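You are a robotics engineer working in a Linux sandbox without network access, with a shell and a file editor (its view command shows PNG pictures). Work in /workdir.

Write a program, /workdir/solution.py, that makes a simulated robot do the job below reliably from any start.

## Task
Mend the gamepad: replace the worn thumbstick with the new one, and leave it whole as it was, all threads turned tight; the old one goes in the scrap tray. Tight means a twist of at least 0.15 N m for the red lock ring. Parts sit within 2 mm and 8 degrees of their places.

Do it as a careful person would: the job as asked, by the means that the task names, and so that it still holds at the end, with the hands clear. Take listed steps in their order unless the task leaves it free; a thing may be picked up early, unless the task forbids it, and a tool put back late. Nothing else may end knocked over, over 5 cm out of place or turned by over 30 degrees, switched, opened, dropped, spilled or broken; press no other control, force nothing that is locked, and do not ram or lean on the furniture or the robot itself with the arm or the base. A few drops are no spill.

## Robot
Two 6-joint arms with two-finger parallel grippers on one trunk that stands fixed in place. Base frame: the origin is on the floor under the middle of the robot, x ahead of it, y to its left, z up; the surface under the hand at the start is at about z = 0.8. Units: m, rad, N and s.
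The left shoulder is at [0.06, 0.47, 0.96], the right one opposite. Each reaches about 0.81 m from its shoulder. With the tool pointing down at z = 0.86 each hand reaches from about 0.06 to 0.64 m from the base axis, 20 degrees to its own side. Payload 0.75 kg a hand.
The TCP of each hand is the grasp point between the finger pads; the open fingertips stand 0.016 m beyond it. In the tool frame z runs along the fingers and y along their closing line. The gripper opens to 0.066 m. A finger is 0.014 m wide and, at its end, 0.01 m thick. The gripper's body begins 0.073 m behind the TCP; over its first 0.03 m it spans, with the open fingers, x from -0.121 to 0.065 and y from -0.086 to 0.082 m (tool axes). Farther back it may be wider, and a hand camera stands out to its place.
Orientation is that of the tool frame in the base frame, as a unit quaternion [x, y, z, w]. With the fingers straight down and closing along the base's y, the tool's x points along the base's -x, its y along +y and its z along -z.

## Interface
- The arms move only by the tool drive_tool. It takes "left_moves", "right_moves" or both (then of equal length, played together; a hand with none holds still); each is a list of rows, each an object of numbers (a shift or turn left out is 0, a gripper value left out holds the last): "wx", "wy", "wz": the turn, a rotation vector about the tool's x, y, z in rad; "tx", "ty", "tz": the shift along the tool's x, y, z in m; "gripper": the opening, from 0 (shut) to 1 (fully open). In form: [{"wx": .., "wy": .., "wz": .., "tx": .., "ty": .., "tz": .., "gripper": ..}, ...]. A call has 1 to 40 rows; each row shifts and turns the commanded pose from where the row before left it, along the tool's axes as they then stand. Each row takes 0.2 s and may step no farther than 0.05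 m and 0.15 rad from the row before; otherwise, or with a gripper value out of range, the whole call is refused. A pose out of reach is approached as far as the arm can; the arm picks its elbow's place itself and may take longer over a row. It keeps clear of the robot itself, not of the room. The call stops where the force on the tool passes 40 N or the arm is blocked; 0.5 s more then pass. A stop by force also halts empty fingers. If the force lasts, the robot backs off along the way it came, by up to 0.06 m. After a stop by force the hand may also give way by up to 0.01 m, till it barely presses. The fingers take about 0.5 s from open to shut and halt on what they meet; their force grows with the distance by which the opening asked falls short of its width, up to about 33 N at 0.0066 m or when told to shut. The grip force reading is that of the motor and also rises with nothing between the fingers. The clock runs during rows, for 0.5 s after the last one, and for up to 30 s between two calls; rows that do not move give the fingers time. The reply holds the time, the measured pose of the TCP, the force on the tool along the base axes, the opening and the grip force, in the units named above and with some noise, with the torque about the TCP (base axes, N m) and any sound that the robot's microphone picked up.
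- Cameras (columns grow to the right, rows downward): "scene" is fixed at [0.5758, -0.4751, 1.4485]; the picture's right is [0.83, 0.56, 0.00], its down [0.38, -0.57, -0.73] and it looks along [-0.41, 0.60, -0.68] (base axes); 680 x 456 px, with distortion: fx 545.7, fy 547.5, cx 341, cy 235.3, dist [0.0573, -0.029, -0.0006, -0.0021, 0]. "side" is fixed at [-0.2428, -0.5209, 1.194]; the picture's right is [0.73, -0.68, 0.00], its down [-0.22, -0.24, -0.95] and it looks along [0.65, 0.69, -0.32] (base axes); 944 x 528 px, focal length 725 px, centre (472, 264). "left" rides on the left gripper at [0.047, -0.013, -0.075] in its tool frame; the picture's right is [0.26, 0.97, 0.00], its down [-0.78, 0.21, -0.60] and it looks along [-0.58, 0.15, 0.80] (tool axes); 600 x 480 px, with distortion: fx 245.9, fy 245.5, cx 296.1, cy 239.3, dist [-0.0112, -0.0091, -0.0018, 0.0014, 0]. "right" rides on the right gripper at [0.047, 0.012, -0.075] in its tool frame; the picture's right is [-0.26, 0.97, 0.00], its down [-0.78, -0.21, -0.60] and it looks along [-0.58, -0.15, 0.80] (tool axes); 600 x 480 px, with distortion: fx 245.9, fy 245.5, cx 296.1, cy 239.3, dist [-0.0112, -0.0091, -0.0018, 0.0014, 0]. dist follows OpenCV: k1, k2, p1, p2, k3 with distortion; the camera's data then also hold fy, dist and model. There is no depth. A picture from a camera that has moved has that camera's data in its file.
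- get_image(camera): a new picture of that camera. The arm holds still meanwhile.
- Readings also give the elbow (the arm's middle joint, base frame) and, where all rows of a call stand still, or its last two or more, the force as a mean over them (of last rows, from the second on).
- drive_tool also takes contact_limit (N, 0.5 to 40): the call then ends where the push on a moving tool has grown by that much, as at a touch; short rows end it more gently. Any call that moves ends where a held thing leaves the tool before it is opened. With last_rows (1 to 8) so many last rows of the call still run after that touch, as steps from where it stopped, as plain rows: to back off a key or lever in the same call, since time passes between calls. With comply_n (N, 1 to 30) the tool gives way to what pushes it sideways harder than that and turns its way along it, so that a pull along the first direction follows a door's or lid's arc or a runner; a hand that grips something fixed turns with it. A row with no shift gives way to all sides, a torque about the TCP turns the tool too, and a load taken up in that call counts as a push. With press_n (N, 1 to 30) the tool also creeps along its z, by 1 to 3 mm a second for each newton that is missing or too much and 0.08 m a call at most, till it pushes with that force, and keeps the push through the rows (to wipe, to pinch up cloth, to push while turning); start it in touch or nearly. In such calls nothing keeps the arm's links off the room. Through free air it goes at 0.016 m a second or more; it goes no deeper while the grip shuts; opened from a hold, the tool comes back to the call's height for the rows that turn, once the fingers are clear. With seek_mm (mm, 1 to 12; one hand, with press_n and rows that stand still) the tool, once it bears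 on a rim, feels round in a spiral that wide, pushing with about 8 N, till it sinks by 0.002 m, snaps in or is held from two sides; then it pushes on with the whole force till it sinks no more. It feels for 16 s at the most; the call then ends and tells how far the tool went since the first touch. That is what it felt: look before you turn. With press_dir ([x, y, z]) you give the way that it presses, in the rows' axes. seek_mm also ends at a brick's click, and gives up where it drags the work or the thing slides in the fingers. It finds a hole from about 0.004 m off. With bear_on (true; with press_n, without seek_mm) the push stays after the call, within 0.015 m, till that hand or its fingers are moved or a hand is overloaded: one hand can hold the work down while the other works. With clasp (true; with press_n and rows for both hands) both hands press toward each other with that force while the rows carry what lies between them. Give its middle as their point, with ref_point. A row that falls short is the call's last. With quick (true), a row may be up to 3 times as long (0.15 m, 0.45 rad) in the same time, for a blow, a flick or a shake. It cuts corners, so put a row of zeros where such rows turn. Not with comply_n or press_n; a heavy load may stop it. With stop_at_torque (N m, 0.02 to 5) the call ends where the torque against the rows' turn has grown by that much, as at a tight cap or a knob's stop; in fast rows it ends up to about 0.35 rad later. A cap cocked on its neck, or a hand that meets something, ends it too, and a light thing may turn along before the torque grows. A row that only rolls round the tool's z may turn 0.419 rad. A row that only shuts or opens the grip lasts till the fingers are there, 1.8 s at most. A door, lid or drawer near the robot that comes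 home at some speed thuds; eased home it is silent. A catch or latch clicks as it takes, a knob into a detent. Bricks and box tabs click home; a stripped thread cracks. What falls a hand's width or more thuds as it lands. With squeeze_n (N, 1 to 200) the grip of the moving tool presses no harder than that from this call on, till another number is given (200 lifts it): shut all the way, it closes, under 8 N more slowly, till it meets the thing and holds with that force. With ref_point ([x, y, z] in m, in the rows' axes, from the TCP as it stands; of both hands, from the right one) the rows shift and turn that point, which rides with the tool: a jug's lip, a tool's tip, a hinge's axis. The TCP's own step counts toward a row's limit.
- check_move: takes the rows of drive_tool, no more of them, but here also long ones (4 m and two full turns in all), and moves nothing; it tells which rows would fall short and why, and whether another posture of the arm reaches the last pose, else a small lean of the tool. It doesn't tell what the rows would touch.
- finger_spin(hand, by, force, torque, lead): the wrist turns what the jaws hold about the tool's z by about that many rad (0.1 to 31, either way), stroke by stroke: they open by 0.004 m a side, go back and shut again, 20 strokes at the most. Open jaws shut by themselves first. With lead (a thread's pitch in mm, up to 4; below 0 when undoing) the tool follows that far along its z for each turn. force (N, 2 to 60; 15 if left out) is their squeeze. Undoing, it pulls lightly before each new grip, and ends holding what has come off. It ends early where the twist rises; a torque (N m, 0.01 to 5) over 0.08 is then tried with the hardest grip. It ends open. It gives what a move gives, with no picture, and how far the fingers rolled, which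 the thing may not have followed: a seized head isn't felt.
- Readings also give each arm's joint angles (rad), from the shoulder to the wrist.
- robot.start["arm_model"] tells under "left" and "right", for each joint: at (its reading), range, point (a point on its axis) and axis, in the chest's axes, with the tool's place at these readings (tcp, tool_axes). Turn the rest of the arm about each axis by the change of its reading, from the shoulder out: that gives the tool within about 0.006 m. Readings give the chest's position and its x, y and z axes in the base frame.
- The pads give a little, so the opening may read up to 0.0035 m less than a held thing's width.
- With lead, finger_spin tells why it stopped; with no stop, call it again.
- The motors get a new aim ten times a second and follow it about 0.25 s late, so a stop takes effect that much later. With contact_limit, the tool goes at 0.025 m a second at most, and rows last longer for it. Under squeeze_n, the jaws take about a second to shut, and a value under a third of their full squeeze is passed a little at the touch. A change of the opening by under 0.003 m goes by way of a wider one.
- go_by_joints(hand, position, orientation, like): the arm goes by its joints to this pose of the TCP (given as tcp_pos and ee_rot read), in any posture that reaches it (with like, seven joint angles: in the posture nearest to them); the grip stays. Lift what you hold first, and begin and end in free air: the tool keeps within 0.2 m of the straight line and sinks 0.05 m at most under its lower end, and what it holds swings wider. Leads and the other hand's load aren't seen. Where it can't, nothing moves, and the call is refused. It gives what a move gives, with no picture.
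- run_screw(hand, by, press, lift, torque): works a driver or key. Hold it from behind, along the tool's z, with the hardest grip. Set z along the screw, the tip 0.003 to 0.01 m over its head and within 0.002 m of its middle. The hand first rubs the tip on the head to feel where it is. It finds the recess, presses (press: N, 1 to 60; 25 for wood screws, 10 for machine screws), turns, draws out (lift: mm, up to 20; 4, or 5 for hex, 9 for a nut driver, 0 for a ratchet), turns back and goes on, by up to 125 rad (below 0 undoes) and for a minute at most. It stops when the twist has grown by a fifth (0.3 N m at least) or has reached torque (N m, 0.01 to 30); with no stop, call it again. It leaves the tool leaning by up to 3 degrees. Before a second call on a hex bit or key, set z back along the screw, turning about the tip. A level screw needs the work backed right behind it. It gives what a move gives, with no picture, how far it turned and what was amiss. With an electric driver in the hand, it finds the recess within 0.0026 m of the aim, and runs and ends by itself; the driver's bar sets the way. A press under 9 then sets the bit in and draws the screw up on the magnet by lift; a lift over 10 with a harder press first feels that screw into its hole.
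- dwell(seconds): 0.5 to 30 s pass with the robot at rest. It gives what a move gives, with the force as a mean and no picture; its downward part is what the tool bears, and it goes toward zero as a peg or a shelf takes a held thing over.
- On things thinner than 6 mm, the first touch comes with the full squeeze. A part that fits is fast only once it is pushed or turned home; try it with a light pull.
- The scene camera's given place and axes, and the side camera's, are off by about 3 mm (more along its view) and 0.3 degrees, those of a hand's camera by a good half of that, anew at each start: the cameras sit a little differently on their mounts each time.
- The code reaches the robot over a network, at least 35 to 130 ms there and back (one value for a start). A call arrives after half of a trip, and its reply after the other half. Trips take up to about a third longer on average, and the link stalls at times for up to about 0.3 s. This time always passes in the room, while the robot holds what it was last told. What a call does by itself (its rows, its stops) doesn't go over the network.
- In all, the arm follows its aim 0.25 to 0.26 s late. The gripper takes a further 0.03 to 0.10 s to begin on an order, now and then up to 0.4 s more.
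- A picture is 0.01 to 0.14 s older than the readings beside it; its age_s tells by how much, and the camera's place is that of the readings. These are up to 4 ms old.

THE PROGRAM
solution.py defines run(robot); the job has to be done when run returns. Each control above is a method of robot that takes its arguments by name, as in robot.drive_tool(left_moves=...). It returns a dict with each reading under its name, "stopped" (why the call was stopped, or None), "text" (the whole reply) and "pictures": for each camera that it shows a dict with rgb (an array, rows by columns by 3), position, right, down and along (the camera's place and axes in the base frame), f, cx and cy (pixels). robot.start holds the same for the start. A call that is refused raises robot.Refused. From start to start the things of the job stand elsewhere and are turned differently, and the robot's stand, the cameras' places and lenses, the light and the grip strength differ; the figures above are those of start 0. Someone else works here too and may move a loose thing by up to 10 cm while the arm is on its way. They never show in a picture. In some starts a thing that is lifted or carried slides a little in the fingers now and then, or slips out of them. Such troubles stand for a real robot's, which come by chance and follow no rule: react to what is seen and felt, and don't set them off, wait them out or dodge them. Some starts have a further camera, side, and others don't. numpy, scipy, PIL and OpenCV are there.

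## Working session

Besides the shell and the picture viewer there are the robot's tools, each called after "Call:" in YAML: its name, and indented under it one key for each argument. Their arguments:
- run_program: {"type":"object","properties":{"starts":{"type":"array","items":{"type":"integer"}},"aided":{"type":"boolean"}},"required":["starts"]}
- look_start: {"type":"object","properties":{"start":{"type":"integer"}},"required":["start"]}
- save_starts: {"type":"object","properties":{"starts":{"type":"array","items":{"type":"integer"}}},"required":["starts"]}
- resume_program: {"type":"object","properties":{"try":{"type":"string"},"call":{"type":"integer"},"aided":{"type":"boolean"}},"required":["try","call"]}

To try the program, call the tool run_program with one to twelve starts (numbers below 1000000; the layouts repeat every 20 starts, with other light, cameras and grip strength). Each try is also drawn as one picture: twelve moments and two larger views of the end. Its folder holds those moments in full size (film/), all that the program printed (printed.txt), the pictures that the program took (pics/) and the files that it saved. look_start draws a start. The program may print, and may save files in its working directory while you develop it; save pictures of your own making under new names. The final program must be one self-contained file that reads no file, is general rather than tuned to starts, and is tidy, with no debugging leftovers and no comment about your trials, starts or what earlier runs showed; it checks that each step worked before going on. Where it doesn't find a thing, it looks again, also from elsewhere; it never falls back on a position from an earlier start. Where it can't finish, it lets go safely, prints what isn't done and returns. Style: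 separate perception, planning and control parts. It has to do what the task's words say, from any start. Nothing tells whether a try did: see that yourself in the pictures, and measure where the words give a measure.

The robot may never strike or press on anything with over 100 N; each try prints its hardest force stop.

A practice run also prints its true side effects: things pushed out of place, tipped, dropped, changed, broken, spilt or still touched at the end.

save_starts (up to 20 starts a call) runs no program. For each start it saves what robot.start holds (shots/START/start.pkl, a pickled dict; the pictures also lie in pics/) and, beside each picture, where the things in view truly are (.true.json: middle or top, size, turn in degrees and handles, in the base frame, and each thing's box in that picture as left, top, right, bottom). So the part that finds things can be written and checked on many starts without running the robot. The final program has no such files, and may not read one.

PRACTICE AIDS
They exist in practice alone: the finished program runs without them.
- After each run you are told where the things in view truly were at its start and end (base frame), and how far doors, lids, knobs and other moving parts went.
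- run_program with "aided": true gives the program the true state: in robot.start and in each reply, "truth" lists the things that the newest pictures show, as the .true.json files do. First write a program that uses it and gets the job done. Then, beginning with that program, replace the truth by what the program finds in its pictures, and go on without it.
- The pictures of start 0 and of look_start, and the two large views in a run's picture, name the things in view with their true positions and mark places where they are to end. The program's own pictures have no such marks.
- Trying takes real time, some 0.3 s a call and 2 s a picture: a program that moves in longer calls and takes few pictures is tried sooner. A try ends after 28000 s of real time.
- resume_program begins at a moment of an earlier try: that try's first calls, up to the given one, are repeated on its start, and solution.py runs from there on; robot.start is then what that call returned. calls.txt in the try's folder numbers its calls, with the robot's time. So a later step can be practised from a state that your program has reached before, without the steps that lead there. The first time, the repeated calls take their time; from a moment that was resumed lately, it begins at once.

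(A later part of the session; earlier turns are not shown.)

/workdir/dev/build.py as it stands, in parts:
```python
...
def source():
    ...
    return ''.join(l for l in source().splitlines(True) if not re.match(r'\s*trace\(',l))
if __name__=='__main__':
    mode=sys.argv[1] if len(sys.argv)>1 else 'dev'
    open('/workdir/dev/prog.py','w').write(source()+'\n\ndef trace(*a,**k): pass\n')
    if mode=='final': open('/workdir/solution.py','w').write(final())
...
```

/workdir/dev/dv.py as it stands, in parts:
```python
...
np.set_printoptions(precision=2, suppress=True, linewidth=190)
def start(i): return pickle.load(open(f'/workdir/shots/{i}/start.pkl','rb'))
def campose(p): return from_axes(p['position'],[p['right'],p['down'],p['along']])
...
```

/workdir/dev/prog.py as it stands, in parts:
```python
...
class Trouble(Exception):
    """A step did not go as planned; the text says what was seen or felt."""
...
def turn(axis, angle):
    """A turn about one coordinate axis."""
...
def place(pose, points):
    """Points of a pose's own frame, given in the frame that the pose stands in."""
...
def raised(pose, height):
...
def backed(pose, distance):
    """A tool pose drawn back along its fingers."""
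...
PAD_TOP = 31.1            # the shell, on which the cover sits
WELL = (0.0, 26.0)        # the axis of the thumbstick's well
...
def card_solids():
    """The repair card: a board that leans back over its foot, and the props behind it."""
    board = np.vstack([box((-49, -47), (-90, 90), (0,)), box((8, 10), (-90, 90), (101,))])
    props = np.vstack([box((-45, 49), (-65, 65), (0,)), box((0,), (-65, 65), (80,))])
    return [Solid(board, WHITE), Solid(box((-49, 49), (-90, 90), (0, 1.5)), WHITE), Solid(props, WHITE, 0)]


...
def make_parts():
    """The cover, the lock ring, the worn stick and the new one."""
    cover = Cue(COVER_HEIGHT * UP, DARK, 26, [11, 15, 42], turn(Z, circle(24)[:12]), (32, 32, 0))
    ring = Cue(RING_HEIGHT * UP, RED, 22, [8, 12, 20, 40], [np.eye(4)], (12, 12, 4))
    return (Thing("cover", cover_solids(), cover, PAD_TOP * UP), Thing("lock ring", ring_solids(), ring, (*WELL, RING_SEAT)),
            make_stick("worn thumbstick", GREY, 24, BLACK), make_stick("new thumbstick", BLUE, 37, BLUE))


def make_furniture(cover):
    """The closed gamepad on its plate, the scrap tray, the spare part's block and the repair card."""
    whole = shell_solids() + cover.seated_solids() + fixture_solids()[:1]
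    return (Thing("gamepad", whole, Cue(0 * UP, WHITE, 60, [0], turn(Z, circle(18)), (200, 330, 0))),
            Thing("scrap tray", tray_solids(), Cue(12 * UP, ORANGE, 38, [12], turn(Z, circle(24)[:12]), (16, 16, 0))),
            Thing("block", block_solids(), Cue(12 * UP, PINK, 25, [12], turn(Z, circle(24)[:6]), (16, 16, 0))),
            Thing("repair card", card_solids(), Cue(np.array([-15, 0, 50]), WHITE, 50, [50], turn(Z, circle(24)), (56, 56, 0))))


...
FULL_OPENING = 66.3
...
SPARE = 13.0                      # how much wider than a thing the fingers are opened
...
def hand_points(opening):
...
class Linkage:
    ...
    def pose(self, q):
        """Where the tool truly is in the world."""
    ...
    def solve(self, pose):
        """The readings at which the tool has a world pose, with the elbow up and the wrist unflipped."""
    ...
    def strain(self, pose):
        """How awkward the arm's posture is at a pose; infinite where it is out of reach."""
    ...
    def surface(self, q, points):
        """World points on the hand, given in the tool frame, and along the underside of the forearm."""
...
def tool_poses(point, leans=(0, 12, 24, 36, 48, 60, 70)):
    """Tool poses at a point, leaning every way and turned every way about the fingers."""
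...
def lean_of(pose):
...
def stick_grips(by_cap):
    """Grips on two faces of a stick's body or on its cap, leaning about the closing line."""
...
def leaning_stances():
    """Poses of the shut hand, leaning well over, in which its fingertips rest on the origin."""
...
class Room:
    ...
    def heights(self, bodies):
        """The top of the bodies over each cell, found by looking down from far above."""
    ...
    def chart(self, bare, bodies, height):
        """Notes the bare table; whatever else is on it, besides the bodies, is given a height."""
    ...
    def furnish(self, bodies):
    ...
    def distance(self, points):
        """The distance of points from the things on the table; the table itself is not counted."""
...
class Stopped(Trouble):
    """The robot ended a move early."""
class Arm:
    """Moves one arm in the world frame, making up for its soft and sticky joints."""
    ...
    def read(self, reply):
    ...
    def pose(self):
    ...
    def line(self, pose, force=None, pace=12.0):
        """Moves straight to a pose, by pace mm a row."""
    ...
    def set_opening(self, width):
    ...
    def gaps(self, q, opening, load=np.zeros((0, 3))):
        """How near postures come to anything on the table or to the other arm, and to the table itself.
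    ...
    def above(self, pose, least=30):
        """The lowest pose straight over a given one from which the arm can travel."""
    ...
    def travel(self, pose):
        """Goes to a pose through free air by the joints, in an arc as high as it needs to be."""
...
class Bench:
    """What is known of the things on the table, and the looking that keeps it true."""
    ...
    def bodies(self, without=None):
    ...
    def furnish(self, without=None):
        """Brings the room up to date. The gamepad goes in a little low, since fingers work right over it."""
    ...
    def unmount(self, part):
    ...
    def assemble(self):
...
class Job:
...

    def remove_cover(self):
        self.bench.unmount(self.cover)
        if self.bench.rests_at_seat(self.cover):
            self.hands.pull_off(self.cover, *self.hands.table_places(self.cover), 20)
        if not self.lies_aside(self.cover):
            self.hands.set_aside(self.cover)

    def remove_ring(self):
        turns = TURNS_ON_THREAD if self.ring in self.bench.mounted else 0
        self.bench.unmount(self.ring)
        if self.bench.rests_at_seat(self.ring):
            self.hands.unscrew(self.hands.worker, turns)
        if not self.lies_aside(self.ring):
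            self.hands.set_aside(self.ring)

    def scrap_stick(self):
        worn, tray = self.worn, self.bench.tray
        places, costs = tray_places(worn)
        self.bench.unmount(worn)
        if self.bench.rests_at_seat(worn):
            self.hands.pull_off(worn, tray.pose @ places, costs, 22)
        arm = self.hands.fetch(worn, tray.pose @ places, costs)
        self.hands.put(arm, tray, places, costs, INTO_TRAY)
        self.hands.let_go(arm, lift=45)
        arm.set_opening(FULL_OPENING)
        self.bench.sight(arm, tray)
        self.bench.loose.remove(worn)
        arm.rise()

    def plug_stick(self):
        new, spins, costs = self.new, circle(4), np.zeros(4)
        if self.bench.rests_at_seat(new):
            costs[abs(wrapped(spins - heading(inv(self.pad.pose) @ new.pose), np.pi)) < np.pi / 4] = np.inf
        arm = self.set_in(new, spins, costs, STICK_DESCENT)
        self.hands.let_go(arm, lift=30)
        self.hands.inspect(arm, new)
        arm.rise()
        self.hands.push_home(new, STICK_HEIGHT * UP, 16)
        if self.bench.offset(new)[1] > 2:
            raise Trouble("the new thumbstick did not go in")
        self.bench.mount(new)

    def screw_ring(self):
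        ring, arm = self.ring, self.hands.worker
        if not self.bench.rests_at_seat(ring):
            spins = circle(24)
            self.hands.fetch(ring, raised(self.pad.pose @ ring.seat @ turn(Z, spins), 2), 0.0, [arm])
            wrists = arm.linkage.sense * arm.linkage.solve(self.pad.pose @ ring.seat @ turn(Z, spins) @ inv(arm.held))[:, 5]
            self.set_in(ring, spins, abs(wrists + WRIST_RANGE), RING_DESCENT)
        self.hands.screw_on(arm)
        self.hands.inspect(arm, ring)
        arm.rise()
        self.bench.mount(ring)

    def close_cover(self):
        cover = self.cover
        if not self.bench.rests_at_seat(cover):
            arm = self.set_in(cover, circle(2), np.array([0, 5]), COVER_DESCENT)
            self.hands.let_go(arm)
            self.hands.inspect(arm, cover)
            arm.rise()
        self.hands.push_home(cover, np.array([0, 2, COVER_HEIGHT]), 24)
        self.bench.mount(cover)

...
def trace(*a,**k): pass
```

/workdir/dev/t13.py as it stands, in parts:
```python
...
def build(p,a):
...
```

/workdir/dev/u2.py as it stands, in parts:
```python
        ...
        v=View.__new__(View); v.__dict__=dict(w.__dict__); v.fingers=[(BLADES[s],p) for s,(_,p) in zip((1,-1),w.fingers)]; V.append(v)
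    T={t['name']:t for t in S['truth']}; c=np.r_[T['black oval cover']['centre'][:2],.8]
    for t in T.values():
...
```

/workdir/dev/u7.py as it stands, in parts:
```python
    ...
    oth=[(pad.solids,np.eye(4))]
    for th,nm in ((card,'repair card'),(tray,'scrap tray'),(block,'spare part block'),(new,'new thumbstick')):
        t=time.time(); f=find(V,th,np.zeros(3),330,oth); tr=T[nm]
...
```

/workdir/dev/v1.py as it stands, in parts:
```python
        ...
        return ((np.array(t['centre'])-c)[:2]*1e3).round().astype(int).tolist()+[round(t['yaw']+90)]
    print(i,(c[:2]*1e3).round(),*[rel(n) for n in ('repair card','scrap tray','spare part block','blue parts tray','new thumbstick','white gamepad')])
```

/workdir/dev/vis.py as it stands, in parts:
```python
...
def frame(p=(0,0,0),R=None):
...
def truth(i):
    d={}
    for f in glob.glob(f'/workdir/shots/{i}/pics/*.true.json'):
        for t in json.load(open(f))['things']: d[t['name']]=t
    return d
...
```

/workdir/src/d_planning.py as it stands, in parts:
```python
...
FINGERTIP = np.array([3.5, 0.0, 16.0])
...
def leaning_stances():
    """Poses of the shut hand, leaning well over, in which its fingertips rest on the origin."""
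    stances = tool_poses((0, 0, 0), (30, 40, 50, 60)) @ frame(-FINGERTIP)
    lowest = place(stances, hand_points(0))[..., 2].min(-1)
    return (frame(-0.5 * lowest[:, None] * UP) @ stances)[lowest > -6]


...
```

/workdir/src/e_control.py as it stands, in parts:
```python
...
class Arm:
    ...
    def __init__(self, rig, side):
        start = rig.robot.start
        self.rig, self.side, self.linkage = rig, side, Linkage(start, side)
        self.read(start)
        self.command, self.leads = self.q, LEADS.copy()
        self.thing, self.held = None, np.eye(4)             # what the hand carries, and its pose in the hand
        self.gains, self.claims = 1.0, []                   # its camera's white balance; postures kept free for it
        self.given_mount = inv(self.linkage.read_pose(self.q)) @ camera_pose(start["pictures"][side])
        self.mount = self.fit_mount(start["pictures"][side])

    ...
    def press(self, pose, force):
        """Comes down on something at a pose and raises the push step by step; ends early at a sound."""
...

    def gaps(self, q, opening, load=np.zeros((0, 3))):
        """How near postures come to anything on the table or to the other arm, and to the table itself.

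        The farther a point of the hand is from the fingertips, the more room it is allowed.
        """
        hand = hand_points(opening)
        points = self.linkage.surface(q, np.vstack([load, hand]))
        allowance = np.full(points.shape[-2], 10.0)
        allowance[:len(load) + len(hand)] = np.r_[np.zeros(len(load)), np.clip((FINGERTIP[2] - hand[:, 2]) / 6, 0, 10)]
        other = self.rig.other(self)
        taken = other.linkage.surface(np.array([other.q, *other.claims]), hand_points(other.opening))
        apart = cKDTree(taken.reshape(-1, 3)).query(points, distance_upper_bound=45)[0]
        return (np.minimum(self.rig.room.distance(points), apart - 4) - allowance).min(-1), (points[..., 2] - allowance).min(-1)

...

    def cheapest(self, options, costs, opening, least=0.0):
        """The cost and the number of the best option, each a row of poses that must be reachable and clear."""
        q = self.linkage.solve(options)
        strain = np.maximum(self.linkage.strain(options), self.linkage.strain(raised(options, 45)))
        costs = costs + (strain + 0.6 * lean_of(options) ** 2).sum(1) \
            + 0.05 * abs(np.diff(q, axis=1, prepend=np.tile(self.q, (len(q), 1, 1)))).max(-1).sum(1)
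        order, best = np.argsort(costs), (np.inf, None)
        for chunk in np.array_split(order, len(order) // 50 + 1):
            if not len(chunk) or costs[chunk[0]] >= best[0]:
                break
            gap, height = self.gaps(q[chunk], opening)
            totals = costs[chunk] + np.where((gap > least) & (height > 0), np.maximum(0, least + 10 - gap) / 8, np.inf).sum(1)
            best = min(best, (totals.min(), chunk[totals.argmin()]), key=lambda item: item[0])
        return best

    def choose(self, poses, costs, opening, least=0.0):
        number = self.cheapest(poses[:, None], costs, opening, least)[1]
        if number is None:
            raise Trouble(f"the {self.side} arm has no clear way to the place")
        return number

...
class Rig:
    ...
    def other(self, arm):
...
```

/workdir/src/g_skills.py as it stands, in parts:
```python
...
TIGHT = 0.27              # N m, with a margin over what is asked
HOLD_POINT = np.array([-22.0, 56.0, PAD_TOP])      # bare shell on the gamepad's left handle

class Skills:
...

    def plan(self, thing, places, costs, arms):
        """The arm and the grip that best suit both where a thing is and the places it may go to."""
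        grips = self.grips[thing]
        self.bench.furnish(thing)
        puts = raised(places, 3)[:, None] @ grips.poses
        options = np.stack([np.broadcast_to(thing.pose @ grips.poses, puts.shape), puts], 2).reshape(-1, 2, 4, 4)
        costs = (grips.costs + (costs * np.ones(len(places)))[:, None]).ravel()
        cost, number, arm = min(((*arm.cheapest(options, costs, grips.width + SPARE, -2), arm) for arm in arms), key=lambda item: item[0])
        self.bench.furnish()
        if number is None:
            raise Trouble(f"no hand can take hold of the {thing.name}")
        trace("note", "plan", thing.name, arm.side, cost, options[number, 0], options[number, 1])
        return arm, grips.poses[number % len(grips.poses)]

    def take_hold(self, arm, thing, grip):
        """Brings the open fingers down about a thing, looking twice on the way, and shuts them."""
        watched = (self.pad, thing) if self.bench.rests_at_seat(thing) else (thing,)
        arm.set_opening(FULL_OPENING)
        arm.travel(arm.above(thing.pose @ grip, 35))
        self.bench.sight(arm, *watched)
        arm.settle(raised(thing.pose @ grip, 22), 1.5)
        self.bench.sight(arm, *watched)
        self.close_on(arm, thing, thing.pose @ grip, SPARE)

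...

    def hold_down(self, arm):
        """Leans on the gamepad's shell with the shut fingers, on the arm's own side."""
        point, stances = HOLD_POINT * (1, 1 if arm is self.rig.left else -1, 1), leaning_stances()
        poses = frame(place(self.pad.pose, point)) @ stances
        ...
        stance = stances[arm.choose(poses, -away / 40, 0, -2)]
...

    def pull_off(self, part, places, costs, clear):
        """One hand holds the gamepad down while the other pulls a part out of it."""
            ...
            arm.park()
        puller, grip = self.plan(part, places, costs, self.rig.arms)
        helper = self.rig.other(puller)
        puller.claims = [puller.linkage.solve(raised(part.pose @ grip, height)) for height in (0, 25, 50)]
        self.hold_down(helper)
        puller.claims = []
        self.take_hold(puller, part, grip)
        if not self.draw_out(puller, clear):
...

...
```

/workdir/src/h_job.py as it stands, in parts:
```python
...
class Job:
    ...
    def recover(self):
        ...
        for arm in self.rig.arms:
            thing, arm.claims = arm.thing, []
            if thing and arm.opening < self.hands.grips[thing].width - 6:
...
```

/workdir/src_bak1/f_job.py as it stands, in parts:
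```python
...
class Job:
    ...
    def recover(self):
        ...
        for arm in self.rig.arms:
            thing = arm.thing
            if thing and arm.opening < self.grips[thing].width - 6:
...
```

```bash
cd /workdir; cat dev/vis.py | head -40; cat > dev/fake.py <<'EOF'
"""planning-only dry run: ideal arms, perception replaced by truth"""
import sys,time; sys.path.insert(0,'/workdir/dev')
import build,pickle,json,numpy as np
def load(verbose=False):
    g={'__name__':'sol'}
    exec(compile(build.source()+'\n\ndef trace(*a): pass\n','sol','exec'),g); return g
def things(i):
    T={}
    import glob
    for f in glob.glob(f'/workdir/shots/{i}/pics/*.true.json'):
        d=json.load(open(f)); d=d if isinstance(d,list) else d.get('things',d)
        for t in d: T[t['name']]=t
    return T
def setup(g,i):
    from types import SimpleNamespace as NS
    G=NS(**g); st=pickle.load(open(f'/workdir/shots/{i}/start.pkl','rb')); T=things(i)
    G.Arm.fit_mount=lambda s,p: s.given_mount
    job=G.Job(NS(start=st)); b=job.bench; rig=job.rig
    c=np.r_[T['black oval cover']['centre'][:2],.8]*1e3
    for a in rig.arms: a.linkage.base=G.frame(-c)
    def put(th,name,dz=None,dyaw=90):
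        t=T[name]; R=G.turn(2,(t['yaw']+dyaw)*G.DEG)
        p=np.array(t['centre'])*1e3-c
        if th is b.new and t['tilt']>5: R=G.turn(2,(t['yaw']+dyaw)*G.DEG)@G.turn(1,t['tilt']*G.DEG); th.pose=G.frame(p)@R@G.frame(-th.middle)
        else: th.pose=G.frame([p[0],p[1],max(0,p[2]-th.middle[2]) if th is b.new else 0])@R
        th.lost=False
    put(b.tray,'scrap tray');put(b.block,'spare part block');put(b.card,'repair card');put(b.new,'new thumbstick'); b.pad.lost=False
    b.assemble(); room=rig.room
    bare=(room.floor[...,0]>-130)&(room.floor[...,1]>-310)&(room.floor[...,0]<200)
    p=np.array(T['blue parts tray']['centre'])*1e3-c; bare&=np.linalg.norm(room.floor[...,:2]-p[:2],axis=-1)>35
    bare&=room.heights(b.bodies())==0
    room.chart(bare,b.bodies(),room.SHORT); b.furnish()
    return G,job
def patch(G,job,log):
    def follow(s,path,force=None,**o):
        path=np.array(path); load=G.place(s.held,s.thing.points) if s.thing and len(path)>6 and not o and abs(path[-1]-s.q)[:5].max()>.2 else np.zeros((0,3))
        gap,h=s.gaps(path,s.opening,load); bad=np.isinf(s.linkage.strain(s.linkage.pose(path))).any()
        if gap.min()<-2.5 or h.min()<0 or bad: log.append(f'   {s.side[0]} gap {gap.min():.0f} h {h.min():.0f} bad {bad} in {sys._getframe(2).f_code.co_name}/{sys._getframe(1).f_code.co_name}')
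        s.q=path[-1].copy()
        if o: s.n=getattr(s,'n',0)+1
        if o and s.n>=3: raise G.Stopped('torque')
    G.Arm.follow=follow
    G.Arm.set_opening=lambda s,w: setattr(s,'opening',min(w,66.3))
    G.Arm.grip=lambda s,w: setattr(s,'opening',w)
    G.Arm.wring=lambda s,w: 1
    st=G.Arm.steer
    def steer(s,pose):
        if s.thing:
            low=G.place(pose@s.held,s.thing.points)[:,2].min()
            if low<0: pose=G.raised(pose,-low)
        s.line(pose); return True
    G.Arm.steer=steer
    def sight(s,arm,*th):
        if arm.thing: arm.thing.pose=arm.pose@arm.held
    G.Bench.sight=sight
    ph=G.Skills.push_home
    def push(s,part,*a): ph(s,part,*a); part.pose=s.pad.pose@part.seat; return True
    G.Skills.push_home=push
if __name__=='__main__':
    np.set_printoptions(precision=0,suppress=True)
    for i in map(int,sys.argv[1:]):
        g=load(); log=[]; t0=time.process_time()
        def tr(kind,*a):
            if kind=='note' and a[0]=='plan': log.append(f'  plan {a[1]} {a[2]} {a[3]:.1f} lean {G.lean_of(a[4])*57.3:.0f}/{G.lean_of(a[5])*57.3:.0f} to {a[5][:3,3]}')
            if kind=='note' and a[0]=='hold': log.append(f'  hold {a[1]} lean {G.lean_of(a[2])*57.3:.0f} z {a[2][:3,2]*100} x {a[2][:3,0]*100}')
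        g['trace']=tr
        G,job=setup(g,i); patch(G,job,log)
        try:
            for s in ('remove_cover','remove_ring','scrap_stick','plug_stick','screw_ring','close_cover'): getattr(job,s)()
        except G.Trouble as e:
            import traceback; log.append(f'  FAIL {s}: {e} '+'/'.join(f.name for f in traceback.extract_tb(e.__traceback__)[2:]))
        print('layout',i,f'cpu {time.process_time()-t0:.0f}'); 
        seen=set()
        for l in log:
            k=(l[:5],l.split(' in ')[-1])
            if k not in seen: print(l)
            seen.add(k)
EOF
python - <<'EOF'
s=open('/workdir/src/g_skills.py').read()
s=s.replace('''        arm.set_opening(FULL_OPENING)
        arm.travel(arm.above(frame(place(self.pad.pose, point)) @ stance))
''','''        trace("note", "hold", arm.side, stance)
        arm.set_opening(FULL_OPENING)
        arm.travel(arm.above(frame(place(self.pad.pose, point)) @ stance))
''')
open('/workdir/src/g_skills.py','w').write(s)
EOF
python - <<'EOF'
import sys; sys.path.insert(0,'/workdir/dev')
from fake import *
g=load(); G,job=setup(g,0); b=job.bench; b.unmount(b.cover); b.furnish()
for a in job.rig.arms: a.q=a.linkage.solve(a.linkage.base@G.frame(a.linkage.root[:3,3]*(1,.85,1)+(180,0,90))@G.DOWN)
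S=G.leaning_stances(); print(len(S), np.unique((G.lean_of(S)*57.3).round(),return_counts=True))
arm=job.rig.right; P=G.frame((-22,-56,31.1))@S
st=np.maximum(arm.linkage.strain(P),arm.linkage.strain(G.raised(P,45))); ok=np.isfinite(st); print(ok.sum())
gap,h=arm.gaps(arm.linkage.solve(P[ok]),0); print(np.sort(gap)[::-1][:20],np.sort(h)[::-1][:5])
EOF
```

```text
import numpy as np, cv2, json, glob, pickle
from scipy.spatial import ConvexHull
from scipy.spatial.transform import Rotation as Rot
np.set_printoptions(precision=3, suppress=True, linewidth=170)

def frame(p=(0,0,0),R=None):
    T=np.eye(4); T[:3,3]=p
    if R is not None: T[:3,:3]=R
    return T
def rotv(v): return cv2.Rodrigues(np.asarray(v,float))[0]
def vec(R): return Rot.from_matrix(R).as_rotvec()
def rz(a): return rotv([0,0,a])
def inv(T): return frame(-T[:3,:3].T@T[:3,3],T[:3,:3].T)
def app(T,P): return np.asarray(P,float)@T[:3,:3].T+T[:3,3]
def twist(d): return frame(d[:3],rotv(d[3:]))

def tone(rgb):
    c=np.asarray(rgb,np.float32); m=c.mean(-1); k=170/(m+40)
    return np.stack([m*1.7,(c[...,0]-c[...,1])*k,(c[...,1]-c[...,2])*k],-1)
class View:
    """all lengths in mm"""
    def __init__(s,d,rgb=None):
        rgb=d['rgb'] if rgb is None else rgb
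        s.K=np.array([[d['f'],0,d['cx']],[0,d.get('fy',d['f']),d['cy']],[0,0,1.]])
        D=np.array(d.get('dist',np.zeros(5)),float)
        h,w=rgb.shape[:2]; s.w,s.h=w,h
        mx,my=cv2.initUndistortRectifyMap(s.K,D,None,s.K,(w,h),cv2.CV_32FC1)
        s.rgb=cv2.remap(np.ascontiguousarray(rgb),mx,my,cv2.INTER_CUBIC,borderMode=cv2.BORDER_REPLICATE)
        s.valid=(mx>1)&(mx<w-2)&(my>1)&(my<h-2)
        s.img=tone(s.rgb)
        s.T=frame(np.array(d['position'])*1e3,Rot.from_matrix(np.array([d['right'],d['down'],d['along']]).T).as_matrix())
    def px(s,Q):
        z=np.maximum(Q[...,2:],1.)
        return Q[...,:2]/z*[s.K[0,0],s.K[1,1]]+s.K[:2,2]
    def ray(s,uv):
        uv=np.asarray(uv,float)
        return np.concatenate([(uv-s.K[:2,2])/[s.K[0,0],s.K[1,1]],np.ones(uv.shape[:-1]+(1,))],-1)
    def at(s,uv,img=None):
        uv=uv.astype(np.float32)
        return cv2.remap(s.img if img is None else img,uv[...,0],uv[...,1],cv2.INTER_LINEAR,borderMode=cv2.BORDER_REPLICATE)
348 (array([30., 40., 50.]), array([144, 144,  60]))
127
[4.5 4.5 4.5 4.5 4.5 4.5 4.5 4.5 4.5 4.5 4.5 4.5 4.5 4.5 4.5 4.5 4.5 4.5
 4.5 4.5] [30.09999829 30.09999825 30.09999788 30.09999786 30.09999785]
```

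```bash
cd /workdir; python - <<'EOF'
import sys; sys.path.insert(0,'/workdir/dev')
from fake import *
np.set_printoptions(precision=1,suppress=True,linewidth=170)
for lay in (0,14,17):
  g=load(); G,job=setup(g,lay); b=job.bench; b.unmount(b.cover); b.furnish()
  L,R=job.rig.arms
  S=G.tool_poses((0,0,0),(30,40,50,60,70))@G.frame(-G.FINGERTIP)
  low=G.place(S,G.hand_points(0))[...,2].min(-1); S=(G.frame(-.5*low[:,None]*G.UP)@S)[low>-9]
  for name,part,grips in (('cover',b.cover,job.hands.grips[b.cover].poses),('stick',b.worn,G.stick_grips(True).poses[[0,1,2,3,13,15,17,19]])):
   for k,grip in enumerate(grips):
    pose=part.seat@grip
    if np.isinf(L.linkage.strain(pose)): continue
    L.q=L.linkage.solve(pose); L.opening=66 if name=='cover' else 33
    out=[]
    for pt in ((-22,-56),(-30,-64)):
        P=G.frame((*pt,31.1))@S
        st=np.maximum(R.linkage.strain(P),R.linkage.strain(G.raised(P,45))); ok=np.isfinite(st)
        pts=R.linkage.surface(R.linkage.solve(P[ok]),G.hand_points(0))
        d=G.cKDTree(L.linkage.surface(L.q,G.hand_points(L.opening))).query(pts)[0].min(-1)
        gap=(job.rig.room.distance(pts)[:,:len(G.PALM)]).min(-1); h=pts[:,:len(G.PALM),2].min(-1)
        i=np.argmax(np.minimum(d,np.minimum(gap,h)+5)); Q=P[ok][i]
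        out.append(f'd {d[i]:.0f} gap {gap[i]:.0f} h {h[i]:.0f} lean {G.lean_of(Q)*57.3:.0f} z{Q[:3,2]} x{Q[:3,0]}')
    print(lay,name,k,'z',pose[:3,2],'x',pose[:3,0],'|',' | '.join(out))
EOF
```

```text
0 cover 0 z [ 0.  0. -1.] x [-0. -1. -0.] | d 21 gap 24 h 36 lean 50 z[ 0.   0.8 -0.6] x[-0.5 -0.6 -0.7] | d 28 gap 27 h 40 lean 50 z[ 0.   0.8 -0.6] x[ 0.  -0.6 -0.8]
0 cover 1 z [ 0. -0. -1.] x [-0.  1. -0.] | d 7 gap 20 h 40 lean 50 z[ 0.   0.8 -0.6] x[ 0.  -0.6 -0.8] | d 10 gap 36 h 27 lean 50 z[ 0.7  0.4 -0.6] x[-0.2  0.9  0.4]
0 stick 0 z [ 0.  0. -1.] x [-1.  0. -0.] | d 27 gap 26 h 36 lean 50 z[ 0.   0.8 -0.6] x[ 0.5 -0.6 -0.7] | d 34 gap 45 h 36 lean 50 z[ 0.7  0.4 -0.6] x[-0.7  0.2 -0.7]
0 stick 1 z [ 0.  0. -1.] x [-0. -1. -0.] | d 42 gap 26 h 36 lean 50 z[ 0.   0.8 -0.6] x[ 0.5 -0.6 -0.7] | d 33 gap 50 h 40 lean 50 z[ 0.7  0.4 -0.6] x[-0.6 -0.3 -0.8]
0 stick 2 z [-0.  0. -1.] x [ 1. -0. -0.] | d 26 gap 26 h 36 lean 50 z[ 0.   0.8 -0.6] x[ 0.5 -0.6 -0.7] | d 35 gap 26 h 36 lean 50 z[ 0.   0.8 -0.6] x[ 0.5 -0.6 -0.7]
0 stick 3 z [-0. -0. -1.] x [ 0.  1. -0.] | d 11 gap 44 h 28 lean 50 z[ 0.7  0.4 -0.6] x[-0.7  0.6 -0.4] | d 20 gap 48 h 27 lean 50 z[ 0.7  0.4 -0.6] x[ 0.7 -0.6  0.4]
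0 stick 4 z [-0.  -0.5 -0.9] x [-0.  -0.9  0.5] | d 51 gap 44 h 64 lean 30 z[ 0.3  0.4 -0.9] x[-0.1  0.9  0.4] | d 57 gap 56 h 66 lean 30 z[ 0.3  0.4 -0.9] x[-0.5  0.8  0.2]
0 stick 5 z [ 0.   0.5 -0.9] x [0.  0.9 0.5] | d 5 gap 54 h 38 lean 40 z[ 0.6  0.3 -0.8] x[ 0.8 -0.1  0.6] | d 7 gap 48 h 36 lean 50 z[ 0.7  0.4 -0.6] x[-0.2 -0.7 -0.7]
0 stick 6 z [ 0.   0.5 -0.9] x [-0.  -0.9 -0.5] | d 6 gap 44 h 28 lean 50 z[ 0.7  0.4 -0.6] x[ 0.2 -0.9 -0.4] | d 10 gap 48 h 36 lean 50 z[ 0.7  0.4 -0.6] x[-0.2 -0.7 -0.7]
0 stick 7 z [-0.  -0.5 -0.9] x [ 0.   0.9 -0.5] | d 47 gap 40 h 51 lean 40 z[-0.   0.6 -0.8] x[ 1. -0. -0.] | d 53 gap 51 h 46 lean 40 z[ 0.6  0.3 -0.8] x[-0.1  0.9  0.3]
14 cover 0 z [ 0.  0. -1.] x [-0. -1. -0.] | d 21 gap 24 h 36 lean 50 z[ 0.   0.8 -0.6] x[-0.5 -0.6 -0.7] | d 28 gap 28 h 40 lean 50 z[ 0.   0.8 -0.6] x[ 0.  -0.6 -0.8]
14 cover 1 z [ 0. -0. -1.] x [-0.  1. -0.] | d 7 gap 21 h 40 lean 50 z[ 0.   0.8 -0.6] x[ 0.  -0.6 -0.8] | d 10 gap 16 h 27 lean 50 z[ 0.7  0.4 -0.6] x[-0.2  0.9  0.4]
14 stick 0 z [ 0.  0. -1.] x [-1.  0. -0.] | d 27 gap 26 h 36 lean 50 z[ 0.   0.8 -0.6] x[ 0.5 -0.6 -0.7] | d 35 gap 26 h 36 lean 50 z[ 0.   0.8 -0.6] x[ 0.5 -0.6 -0.7]
14 stick 1 z [ 0.  0. -1.] x [-0. -1. -0.] | d 42 gap 26 h 36 lean 50 z[ 0.   0.8 -0.6] x[ 0.5 -0.6 -0.7] | d 34 gap 39 h 38 lean 40 z[ 0.3  0.6 -0.8] x[0.8 0.3 0.6]
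14 stick 2 z [-0.  0. -1.] x [ 1. -0. -0.] | d 26 gap 26 h 36 lean 50 z[ 0.   0.8 -0.6] x[ 0.5 -0.6 -0.7] | d 35 gap 26 h 36 lean 50 z[ 0.   0.8 -0.6] x[ 0.5 -0.6 -0.7]
14 stick 3 z [-0. -0. -1.] x [ 0.  1. -0.] | d 11 gap 8 h 28 lean 50 z[ 0.7  0.4 -0.6] x[-0.7  0.6 -0.4] | d 20 gap 16 h 27 lean 50 z[ 0.7  0.4 -0.6] x[ 0.7 -0.6  0.4]
14 stick 4 z [-0.  -0.5 -0.9] x [-0.  -0.9  0.5] | d 65 gap 40 h 51 lean 40 z[-0.   0.6 -0.8] x[ 1. -0. -0.] | d 55 gap 52 h 64 lean 30 z[ 0.3  0.4 -0.9] x[0.8 0.4 0.4]
14 stick 5 z [ 0.   0.5 -0.9] x [0.  0.9 0.5] | d 5 gap 25 h 38 lean 40 z[ 0.6  0.3 -0.8] x[ 0.8 -0.1  0.6] | d 7 gap 13 h 36 lean 50 z[ 0.7  0.4 -0.6] x[-0.2 -0.7 -0.7]
14 stick 6 z [ 0.   0.5 -0.9] x [-0.  -0.9 -0.5] | d 11 gap 20 h 31 lean 50 z[ 0.   0.8 -0.6] x[ 1. -0. -0.] | d 10 gap 17 h 28 lean 50 z[ 0.   0.8 -0.6] x[ 0.9 -0.3 -0.4]
14 stick 7 z [-0.  -0.5 -0.9] x [ 0.   0.9 -0.5] | d 47 gap 40 h 51 lean 40 z[-0.   0.6 -0.8] x[ 1. -0. -0.] | d 47 gap 52 h 64 lean 30 z[ 0.3  0.4 -0.9] x[0.8 0.4 0.4]
17 cover 0 z [ 0.  0. -1.] x [-0. -1. -0.] | d 21 gap 26 h 36 lean 50 z[ 0.   0.8 -0.6] x[-0.5 -0.6 -0.7] | d 28 gap 28 h 40 lean 50 z[ 0.   0.8 -0.6] x[ 0.  -0.6 -0.8]
17 cover 1 z [ 0. -0. -1.] x [-0.  1. -0.] | d 8 gap 43 h 31 lean 50 z[ 0.7  0.4 -0.6] x[-0.5  0.9 -0. ] | d 10 gap 36 h 27 lean 50 z[ 0.7  0.4 -0.6] x[-0.2  0.9  0.4]
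17 stick 0 z [ 0.  0. -1.] x [-1.  0. -0.] | d 27 gap 26 h 36 lean 50 z[ 0.   0.8 -0.6] x[ 0.5 -0.6 -0.7] | d 34 gap 45 h 36 lean 50 z[ 0.7  0.4 -0.6] x[-0.7  0.2 -0.7]
17 stick 1 z [ 0.  0. -1.] x [-0. -1. -0.] | d 39 gap 26 h 36 lean 50 z[ 0.   0.8 -0.6] x[-0.5 -0.6 -0.7] | d 35 gap 51 h 31 lean 50 z[ 0.7  0.4 -0.6] x[-0.5  0.9 -0. ]
17 stick 2 z [-0.  0. -1.] x [ 1. -0. -0.] | d 26 gap 26 h 36 lean 50 z[ 0.   0.8 -0.6] x[ 0.5 -0.6 -0.7] | d 35 gap 26 h 36 lean 50 z[ 0.   0.8 -0.6] x[ 0.5 -0.6 -0.7]
17 stick 3 z [-0. -0. -1.] x [ 0.  1. -0.] | d 10 gap 73 h 31 lean 50 z[ 0.8 -0.  -0.6] x[ 0.  1. -0.] | d 20 gap 48 h 27 lean 50 z[ 0.7  0.4 -0.6] x[ 0.7 -0.6  0.4]
17 stick 4 z [-0.  -0.5 -0.9] x [-0.  -0.9  0.5] | d 51 gap 44 h 64 lean 30 z[ 0.3  0.4 -0.9] x[-0.1  0.9  0.4] | d 57 gap 62 h 66 lean 30 z[ 0.3  0.4 -0.9] x[-0.5  0.8  0.2]
17 stick 7 z [-0.  -0.5 -0.9] x [ 0.   0.9 -0.5] | d 46 gap 49 h 46 lean 40 z[ 0.6  0.3 -0.8] x[-0.1  0.9  0.3] | d 53 gap 51 h 46 lean 40 z[ 0.6  0.3 -0.8] x[-0.1  0.9  0.3]
```

```bash
cd /workdir; python - <<'EOF'
s=open('/workdir/src/g_skills.py').read()
a=s.index('    def plan('); b=s.index('    def take_hold(')
s=s[:a]+'''    def plan(self, thing, places, costs, arms, helped=False):
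        """The arm and the grip that best suit both where a thing is and the places it may go to.

        If the other hand is to help, the grip must keep the bulk of the gripper away from that side.
        """
        grips, offers = self.grips[thing], []
        self.bench.furnish(thing)
        takes, puts = thing.pose @ grips.poses, raised(places, 3)[:, None] @ grips.poses
        options = np.stack([np.broadcast_to(takes, puts.shape), puts], 2).reshape(-1, 2, 4, 4)
        for arm in arms:
            crowds = helped & (arm.outward * takes[:, Y, [X, Z]] > (0.3, 0.1)).any(1)
            totals = np.where(crowds, np.inf, grips.costs) + (costs * np.ones(len(places)))[:, None]
            offers.append((*arm.cheapest(options, totals.ravel(), grips.width + SPARE, -2), arm))
        cost, number, arm = min(offers, key=lambda offer: offer[0])
        self.bench.furnish()
        if number is None:
            raise Trouble(f"no hand can take hold of the {thing.name}")
        trace("note", "plan", thing.name, arm.side, cost, options[number, 0], options[number, 1])
        return arm, grips.poses[number % len(grips.poses)]

'''+s[b:]
s=s.replace("HOLD_POINT * (1, 1 if arm is self.rig.left else -1, 1)","HOLD_POINT * (1, arm.outward, 1)")
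s=s.replace("np.array([-22.0, 56.0, PAD_TOP])","np.array([-26.0, 60.0, PAD_TOP])")
s=s.replace("puller, grip = self.plan(part, places, costs, self.rig.arms)","puller, grip = self.plan(part, places, costs, self.rig.arms, helped=True)")
open('/workdir/src/g_skills.py','w').write(s)
s=open('/workdir/src/e_control.py').read()
s=s.replace('''        self.read(start)
''','''        self.outward = 1 if side == "left" else -1          # the arm's own side, along y
        self.read(start)
''')
open('/workdir/src/e_control.py','w').write(s)
EOF
(python dev/fake.py 0 1 2 3 4 5 6 7 8 9 > /tmp/f1.txt &  python dev/fake.py 10 11 12 13 14 15 16 17 18 19 > /tmp/f2.txt; wait); cat /tmp/f1.txt | head -90
```

```text
layout 0 cpu 42
  plan cover left 1.2 lean 0/0 to [-42. 174.  24.]
  hold right lean 50 z [  0.  77. -64.] x [ 50. -56. -66.]
   r gap -9 h 103 bad False in hold_down/travel
   r gap -6 h 30 bad False in settle/line
  plan worn thumbstick left 0.7 lean 15/35 to [ -35. -242.   50.]
  hold right lean 50 z [  0.  77. -64.] x [-50. -56. -66.]
  plan new thumbstick left 0.1 lean 0/0 to [-0. 22. 58.]
  plan lock ring left 0.0 lean 0/0 to [ 0. 26. 55.]
  plan cover left 0.1 lean 0/0 to [ 0.  0. 57.]
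layout 1 cpu 31
  plan cover left 1.3 lean 0/0 to [114. 150.  24.]
  hold right lean 50 z [  0.  77. -64.] x [ 50. -56. -66.]
   r gap -9 h 103 bad False in hold_down/travel
   r gap -6 h 30 bad False in settle/line
  plan worn thumbstick left 0.7 lean 15/35 to [ -35. -242.   50.]
  hold right lean 40 z [  0.  64. -77.] x [ 0. 77. 64.]
  plan new thumbstick left 0.0 lean 0/0 to [ 3. 26. 58.]
  plan lock ring left 0.1 lean 0/0 to [ 0. 26. 55.]
  plan cover left 0.2 lean 0/0 to [ 0.  0. 57.]
layout 2 cpu 16
  plan cover left 1.4 lean 0/0 to [114. 150.  24.]
  hold right lean 50 z [  0.  77. -64.] x [ 50. -56. -66.]
   r gap -9 h 103 bad False in hold_down/travel
   r gap -6 h 30 bad False in settle/line
  plan worn thumbstick left 0.7 lean 15/35 to [ -35. -242.   50.]
  hold right lean 40 z [  0.  64. -77.] x [ 0. 77. 64.]
  FAIL plug_stick: no hand can take hold of the new thumbstick set_in/fetch/plan
layout 3 cpu 5
  plan cover left 1.0 lean 0/0 to [ -6. 150.  24.]
  FAIL remove_cover: the right arm has no clear way to the place pull_off/hold_down/choose
layout 4 cpu 23
  plan cover left 1.1 lean 0/0 to [-18. 174.  24.]
  hold right lean 50 z [  0.  77. -64.] x [ 50. -56. -66.]
   r gap -9 h 103 bad False in hold_down/travel
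   r gap -6 h 30 bad False in settle/line
  plan worn thumbstick right 0.8 lean 30/30 to [ -31. -255.   48.]
  hold left lean 50 z [  0. -77. -64.] x [-100.   -0.   -0.]
   l gap -3 h 94 bad False in hold_down/travel
   r gap -3 h 44 bad False in draw_out/line
  plan new thumbstick left 0.4 lean 15/15 to [-1. 26. 59.]
  plan lock ring left 0.1 lean 0/0 to [ 0. 26. 55.]
  plan cover left 0.3 lean 0/0 to [ 0.  0. 57.]
layout 5 cpu 25
  plan cover left 1.0 lean 0/0 to [ -6. 150.  24.]
  hold right lean 50 z [  0.  77. -64.] x [ 50. -56. -66.]
   r gap -9 h 103 bad False in hold_down/travel
   r gap -6 h 30 bad False in settle/line
  plan worn thumbstick right 0.4 lean 15/15 to [ -28. -253.   50.]
  hold left lean 50 z [ -0. -77. -64.] x [100.  -0.  -0.]
   l gap -10 h 94 bad False in hold_down/travel
   l gap -5 h 26 bad False in settle/line
   r gap -3 h 45 bad False in draw_out/line
  plan new thumbstick left 0.1 lean 0/0 to [ 3. 26. 58.]
  plan lock ring left 0.5 lean 0/0 to [ 0. 26. 55.]
  plan cover left 0.1 lean 0/0 to [ 0.  0. 57.]
layout 6 cpu 16
  plan cover left 1.6 lean 0/0 to [114.  90.  24.]
  hold right lean 50 z [  0.  77. -64.] x [ 50. -56. -66.]
   r gap -9 h 103 bad False in hold_down/travel
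   r gap -6 h 30 bad False in settle/line
  plan worn thumbstick right 0.3 lean 15/15 to [ -30. -249.   52.]
  FAIL scrap_stick: the left arm has no clear way to the place pull_off/hold_down/choose
layout 7 cpu 25
  plan cover left 1.0 lean 0/0 to [ -6. 150.  24.]
  hold right lean 50 z [  0.  77. -64.] x [ 50. -56. -66.]
   r gap -9 h 103 bad False in hold_down/travel
   r gap -6 h 30 bad False in settle/line
  plan worn thumbstick left 0.3 lean 0/20 to [ -32. -242.   51.]
  hold right lean 40 z [  0.  64. -77.] x [ 0. 77. 64.]
  plan new thumbstick left 0.1 lean 0/0 to [ 3. 26. 58.]
  plan lock ring left 0.2 lean 0/0 to [ 0. 26. 55.]
  plan cover left 0.1 lean 0/0 to [ 0.  0. 57.]
layout 8 cpu 25
  plan cover left 1.4 lean 0/0 to [-42. 210.  24.]
  hold right lean 50 z [  0.  77. -64.] x [100.  -0.  -0.]
   r gap -9 h 94 bad True in hold_down/travel
   r gap -5 h 26 bad True in settle/line
  plan worn thumbstick right 0.4 lean 15/15 to [ -28. -253.   50.]
  hold left lean 50 z [ -0. -77. -64.] x [100.  -0.  -0.]
   l gap -10 h 94 bad False in hold_down/travel
   l gap -5 h 26 bad False in settle/line
   r gap -3 h 45 bad False in draw_out/line
  plan new thumbstick right 0.3 lean 15/15 to [-0. 18. 57.]
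  plan lock ring left 0.0 lean 0/0 to [ 0. 26. 55.]
  plan cover left 0.1 lean 0/0 to [ 0.  0. 57.]
layout 9 cpu 26
  plan cover left 1.2 lean 0/0 to [114. 150.  24.]
  hold right lean 50 z [  0.  77. -64.] x [ 50. -56. -66.]
   r gap -9 h 103 bad False in hold_down/travel
```

```bash
cd /workdir; grep -E "layout|FAIL" /tmp/f2.txt; python - <<'EOF'
s=open('/workdir/src/g_skills.py').read()
a=s.index('    def hold_down('); b=s.index('    def pull_off(')
s=s[:a]+'''    def hold_down(self, arm, reserved):
        """Leans on the gamepad's handle with the shut fingers, clear of the postures reserved for the other arm."""
        points = frame(HOLD_POINTS * (1, arm.outward, 1))
        stances = (points[:, None] @ leaning_stances()).reshape(-1, 4, 4)
        away = norm(place(backed(stances, 100), FINGERTIP)[:, :2] - WELL, axis=1)
        stance = stances[arm.choose(self.pad.pose @ stances, -away / 60, 0, -4, reserved)]
        trace("note", "hold", arm.side, stance)
        arm.set_opening(FULL_OPENING)
        arm.travel(arm.above(self.pad.pose @ stance))
        self.bench.sight(arm, self.pad)
        arm.set_opening(0)
        arm.press(self.pad.pose @ stance, 12)

'''+s[b:]
s=s.replace('''        puller.claims = [puller.linkage.solve(raised(part.pose @ grip, height)) for height in (0, 25, 50)]
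        self.hold_down(helper)
        puller.claims = []
''','''        self.hold_down(helper, [puller.linkage.solve(raised(part.pose @ grip, height)) for height in (0, 25)])
''')
s=s.replace("HOLD_POINT = np.array([-26.0, 60.0, PAD_TOP])      # bare shell on the gamepad's left handle","HOLD_POINTS = np.array([[-22, 57, PAD_TOP], [-29, 63, PAD_TOP]])      # bare shell on the gamepad's left handle")
open('/workdir/src/g_skills.py','w').write(s)
s=open('/workdir/src/e_control.py').read()
s=s.replace('''        self.gains, self.claims = 1.0, []                   # its camera's white balance; postures kept free for it
''','''        self.gains = 1.0                                    # its camera's white balance
''')
s=s.replace("def gaps(self, q, opening, load=np.zeros((0, 3))):","def gaps(self, q, opening, load=np.zeros((0, 3)), reserved=()):")
s=s.replace("np.array([other.q, *other.claims])","np.array([other.q, *reserved])")
s=s.replace("def cheapest(self, options, costs, opening, least=0.0):","def cheapest(self, options, costs, opening, least=0.0, reserved=()):")
s=s.replace("self.gaps(q[chunk], opening)","self.gaps(q[chunk], opening, reserved=reserved)")
s=s.replace('''    def choose(self, poses, costs, opening, least=0.0):
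        number = self.cheapest(poses[:, None], costs, opening, least)[1]''','''    def choose(self, poses, costs, opening, least=0.0, reserved=()):
        number = self.cheapest(poses[:, None], costs, opening, least, reserved)[1]''')
open('/workdir/src/e_control.py','w').write(s)
s=open('/workdir/src/h_job.py').read()
s=s.replace("thing, arm.claims = arm.thing, []","thing = arm.thing")
open('/workdir/src/h_job.py','w').write(s)
s=open('/workdir/src/d_planning.py').read()
s=s.replace("stances = tool_poses((0, 0, 0), (30, 40, 50, 60)) @ frame(-FINGERTIP)","stances = tool_poses((0, 0, 0), (30, 40, 48, 55)) @ frame(-FINGERTIP)").replace("[lowest > -6]","[lowest > -8]")
open('/workdir/src/d_planning.py','w').write(s)
EOF
(python dev/fake.py 3 6 0 2 11 13 > /tmp/f1.txt &  python dev/fake.py 12 14 16 17 19 > /tmp/f2.txt; wait); cat /tmp/f1.txt /tmp/f2.txt
```

```text
layout 10 cpu 42
layout 11 cpu 30
layout 12 cpu 26
layout 13 cpu 13
  FAIL scrap_stick: the left arm has no clear way to the place pull_off/hold_down/choose
layout 14 cpu 23
layout 15 cpu 33
layout 16 cpu 18
  FAIL plug_stick: no hand can take hold of the new thumbstick set_in/fetch/plan
layout 17 cpu 14
  FAIL scrap_stick: the left arm has no clear way to the place pull_off/hold_down/choose
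layout 18 cpu 23
layout 19 cpu 5
  FAIL remove_cover: the right arm has no clear way to the place pull_off/hold_down/choose
layout 3 cpu 37
  plan cover left 1.0 lean 0/0 to [ -6. 150.  24.]
  hold right lean 55 z [ 71.  41. -57.] x [-50. -29. -82.]
  plan worn thumbstick left 0.3 lean 0/20 to [ -32. -242.   51.]
  hold right lean 40 z [ 32.  56. -77.] x [76. 32. 56.]
  plan new thumbstick left 0.1 lean 0/0 to [ 0. 30. 58.]
  plan lock ring left 0.1 lean 0/0 to [ 0. 26. 55.]
  plan cover left 0.2 lean 0/0 to [ 0.  0. 57.]
layout 6 cpu 14
  plan cover left 1.6 lean 0/0 to [114.  90.  24.]
  hold right lean 55 z [  0.  82. -57.] x [  0. -57. -82.]
  plan worn thumbstick right 0.3 lean 15/15 to [ -30. -249.   52.]
  FAIL scrap_stick: the left arm has no clear way to the place pull_off/hold_down/choose
layout 0 cpu 30
  plan cover left 1.2 lean 0/0 to [-42. 174.  24.]
  hold right lean 55 z [  0.  82. -57.] x [  0. -57. -82.]
  plan worn thumbstick left 0.7 lean 15/35 to [ -35. -242.   50.]
  hold right lean 40 z [  0.  64. -77.] x [ 0. 77. 64.]
  plan new thumbstick left 0.1 lean 0/0 to [-0. 22. 58.]
  plan lock ring left 0.0 lean 0/0 to [ 0. 26. 55.]
  plan cover left 0.1 lean 0/0 to [ 0.  0. 57.]
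layout 2 cpu 20
  plan cover left 1.4 lean 0/0 to [114. 150.  24.]
  hold right lean 55 z [  0.  82. -57.] x [  0. -57. -82.]
  plan worn thumbstick left 0.7 lean 15/35 to [ -35. -242.   50.]
  hold right lean 40 z [  0.  64. -77.] x [ 0. 77. 64.]
  FAIL plug_stick: no hand can take hold of the new thumbstick set_in/fetch/plan
layout 11 cpu 23
  plan cover left 1.0 lean 0/0 to [ -6. 150.  24.]
  hold right lean 55 z [  0.  82. -57.] x [  0. -57. -82.]
  plan worn thumbstick left 1.0 lean 0/40 to [ -37. -237.   44.]
  hold right lean 40 z [  0.  64. -77.] x [ 0. 77. 64.]
  plan new thumbstick left 0.8 lean 30/30 to [ 0. 31. 60.]
  plan lock ring left 0.1 lean 0/0 to [ 0. 26. 55.]
  plan cover left 0.1 lean 0/0 to [ 0.  0. 57.]
layout 13 cpu 14
  plan cover left 1.1 lean 0/0 to [ -6. 174.  24.]
  hold right lean 55 z [  0.  82. -57.] x [-50. -50. -71.]
  plan worn thumbstick right 0.1 lean 0/0 to [ -28. -246.   51.]
  FAIL scrap_stick: the left arm has no clear way to the place pull_off/hold_down/choose
layout 12 cpu 35
  plan cover left 1.1 lean 0/0 to [-18. 174.  24.]
  hold right lean 55 z [  0.  82. -57.] x [  0. -57. -82.]
  plan worn thumbstick right 0.4 lean 15/15 to [ -28. -253.   50.]
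  hold left lean 55 z [ 71. -41. -57.] x [-50.  29. -82.]
   r gap -5 h 138 bad False in take_hold/travel
   r gap -4 h 65 bad False in settle/line
   r gap -3 h 45 bad False in draw_out/line
  plan new thumbstick right 0.3 lean 15/15 to [-0. 18. 57.]
  plan lock ring left 0.0 lean 0/0 to [ 0. 26. 55.]
  plan cover left 0.1 lean 0/0 to [ 0.  0. 57.]
layout 14 cpu 30
  plan cover left 1.2 lean 0/0 to [114. 150.  24.]
  hold right lean 55 z [  0.  82. -57.] x [  0. -57. -82.]
  plan worn thumbstick left 0.3 lean 15/15 to [ -30. -249.   52.]
  hold right lean 40 z [  0.  64. -77.] x [ 0. 77. 64.]
  plan new thumbstick left 0.1 lean 0/0 to [ 3. 26. 58.]
  plan lock ring left 0.1 lean 0/0 to [ 0. 26. 55.]
  plan cover left 0.4 lean 0/0 to [ 0.  0. 57.]
layout 16 cpu 23
  plan cover left 1.0 lean 0/0 to [ -6. 150.  24.]
  hold right lean 55 z [  0.  82. -57.] x [  0. -57. -82.]
  plan worn thumbstick left 0.6 lean 15/34 to [ -34. -243.   51.]
  hold right lean 40 z [  0.  64. -77.] x [ 0. 77. 64.]
  FAIL plug_stick: no hand can take hold of the new thumbstick set_in/fetch/plan
layout 17 cpu 17
  plan cover left 1.4 lean 0/0 to [114. 150.  24.]
  hold right lean 55 z [  0.  82. -57.] x [  0. -57. -82.]
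  plan worn thumbstick right 0.1 lean 0/0 to [ -28. -246.   51.]
  FAIL scrap_stick: the left arm has no clear way to the place pull_off/hold_down/choose
layout 19 cpu 23
  plan cover left 1.0 lean 0/0 to [ -6. 150.  24.]
  hold right lean 55 z [ 71.  41. -57.] x [-50. -29. -82.]
  plan worn thumbstick left 0.7 lean 15/35 to [ -35. -242.   50.]
  hold right lean 40 z [  0.  64. -77.] x [ 0. 77. 64.]
  plan new thumbstick left 1.8 lean 11/45 to [-9. 26. 59.]
  plan lock ring left 0.2 lean 0/0 to [ 0. 26. 55.]
  plan cover left 0.1 lean 0/0 to [ 0.  0. 57.]
```

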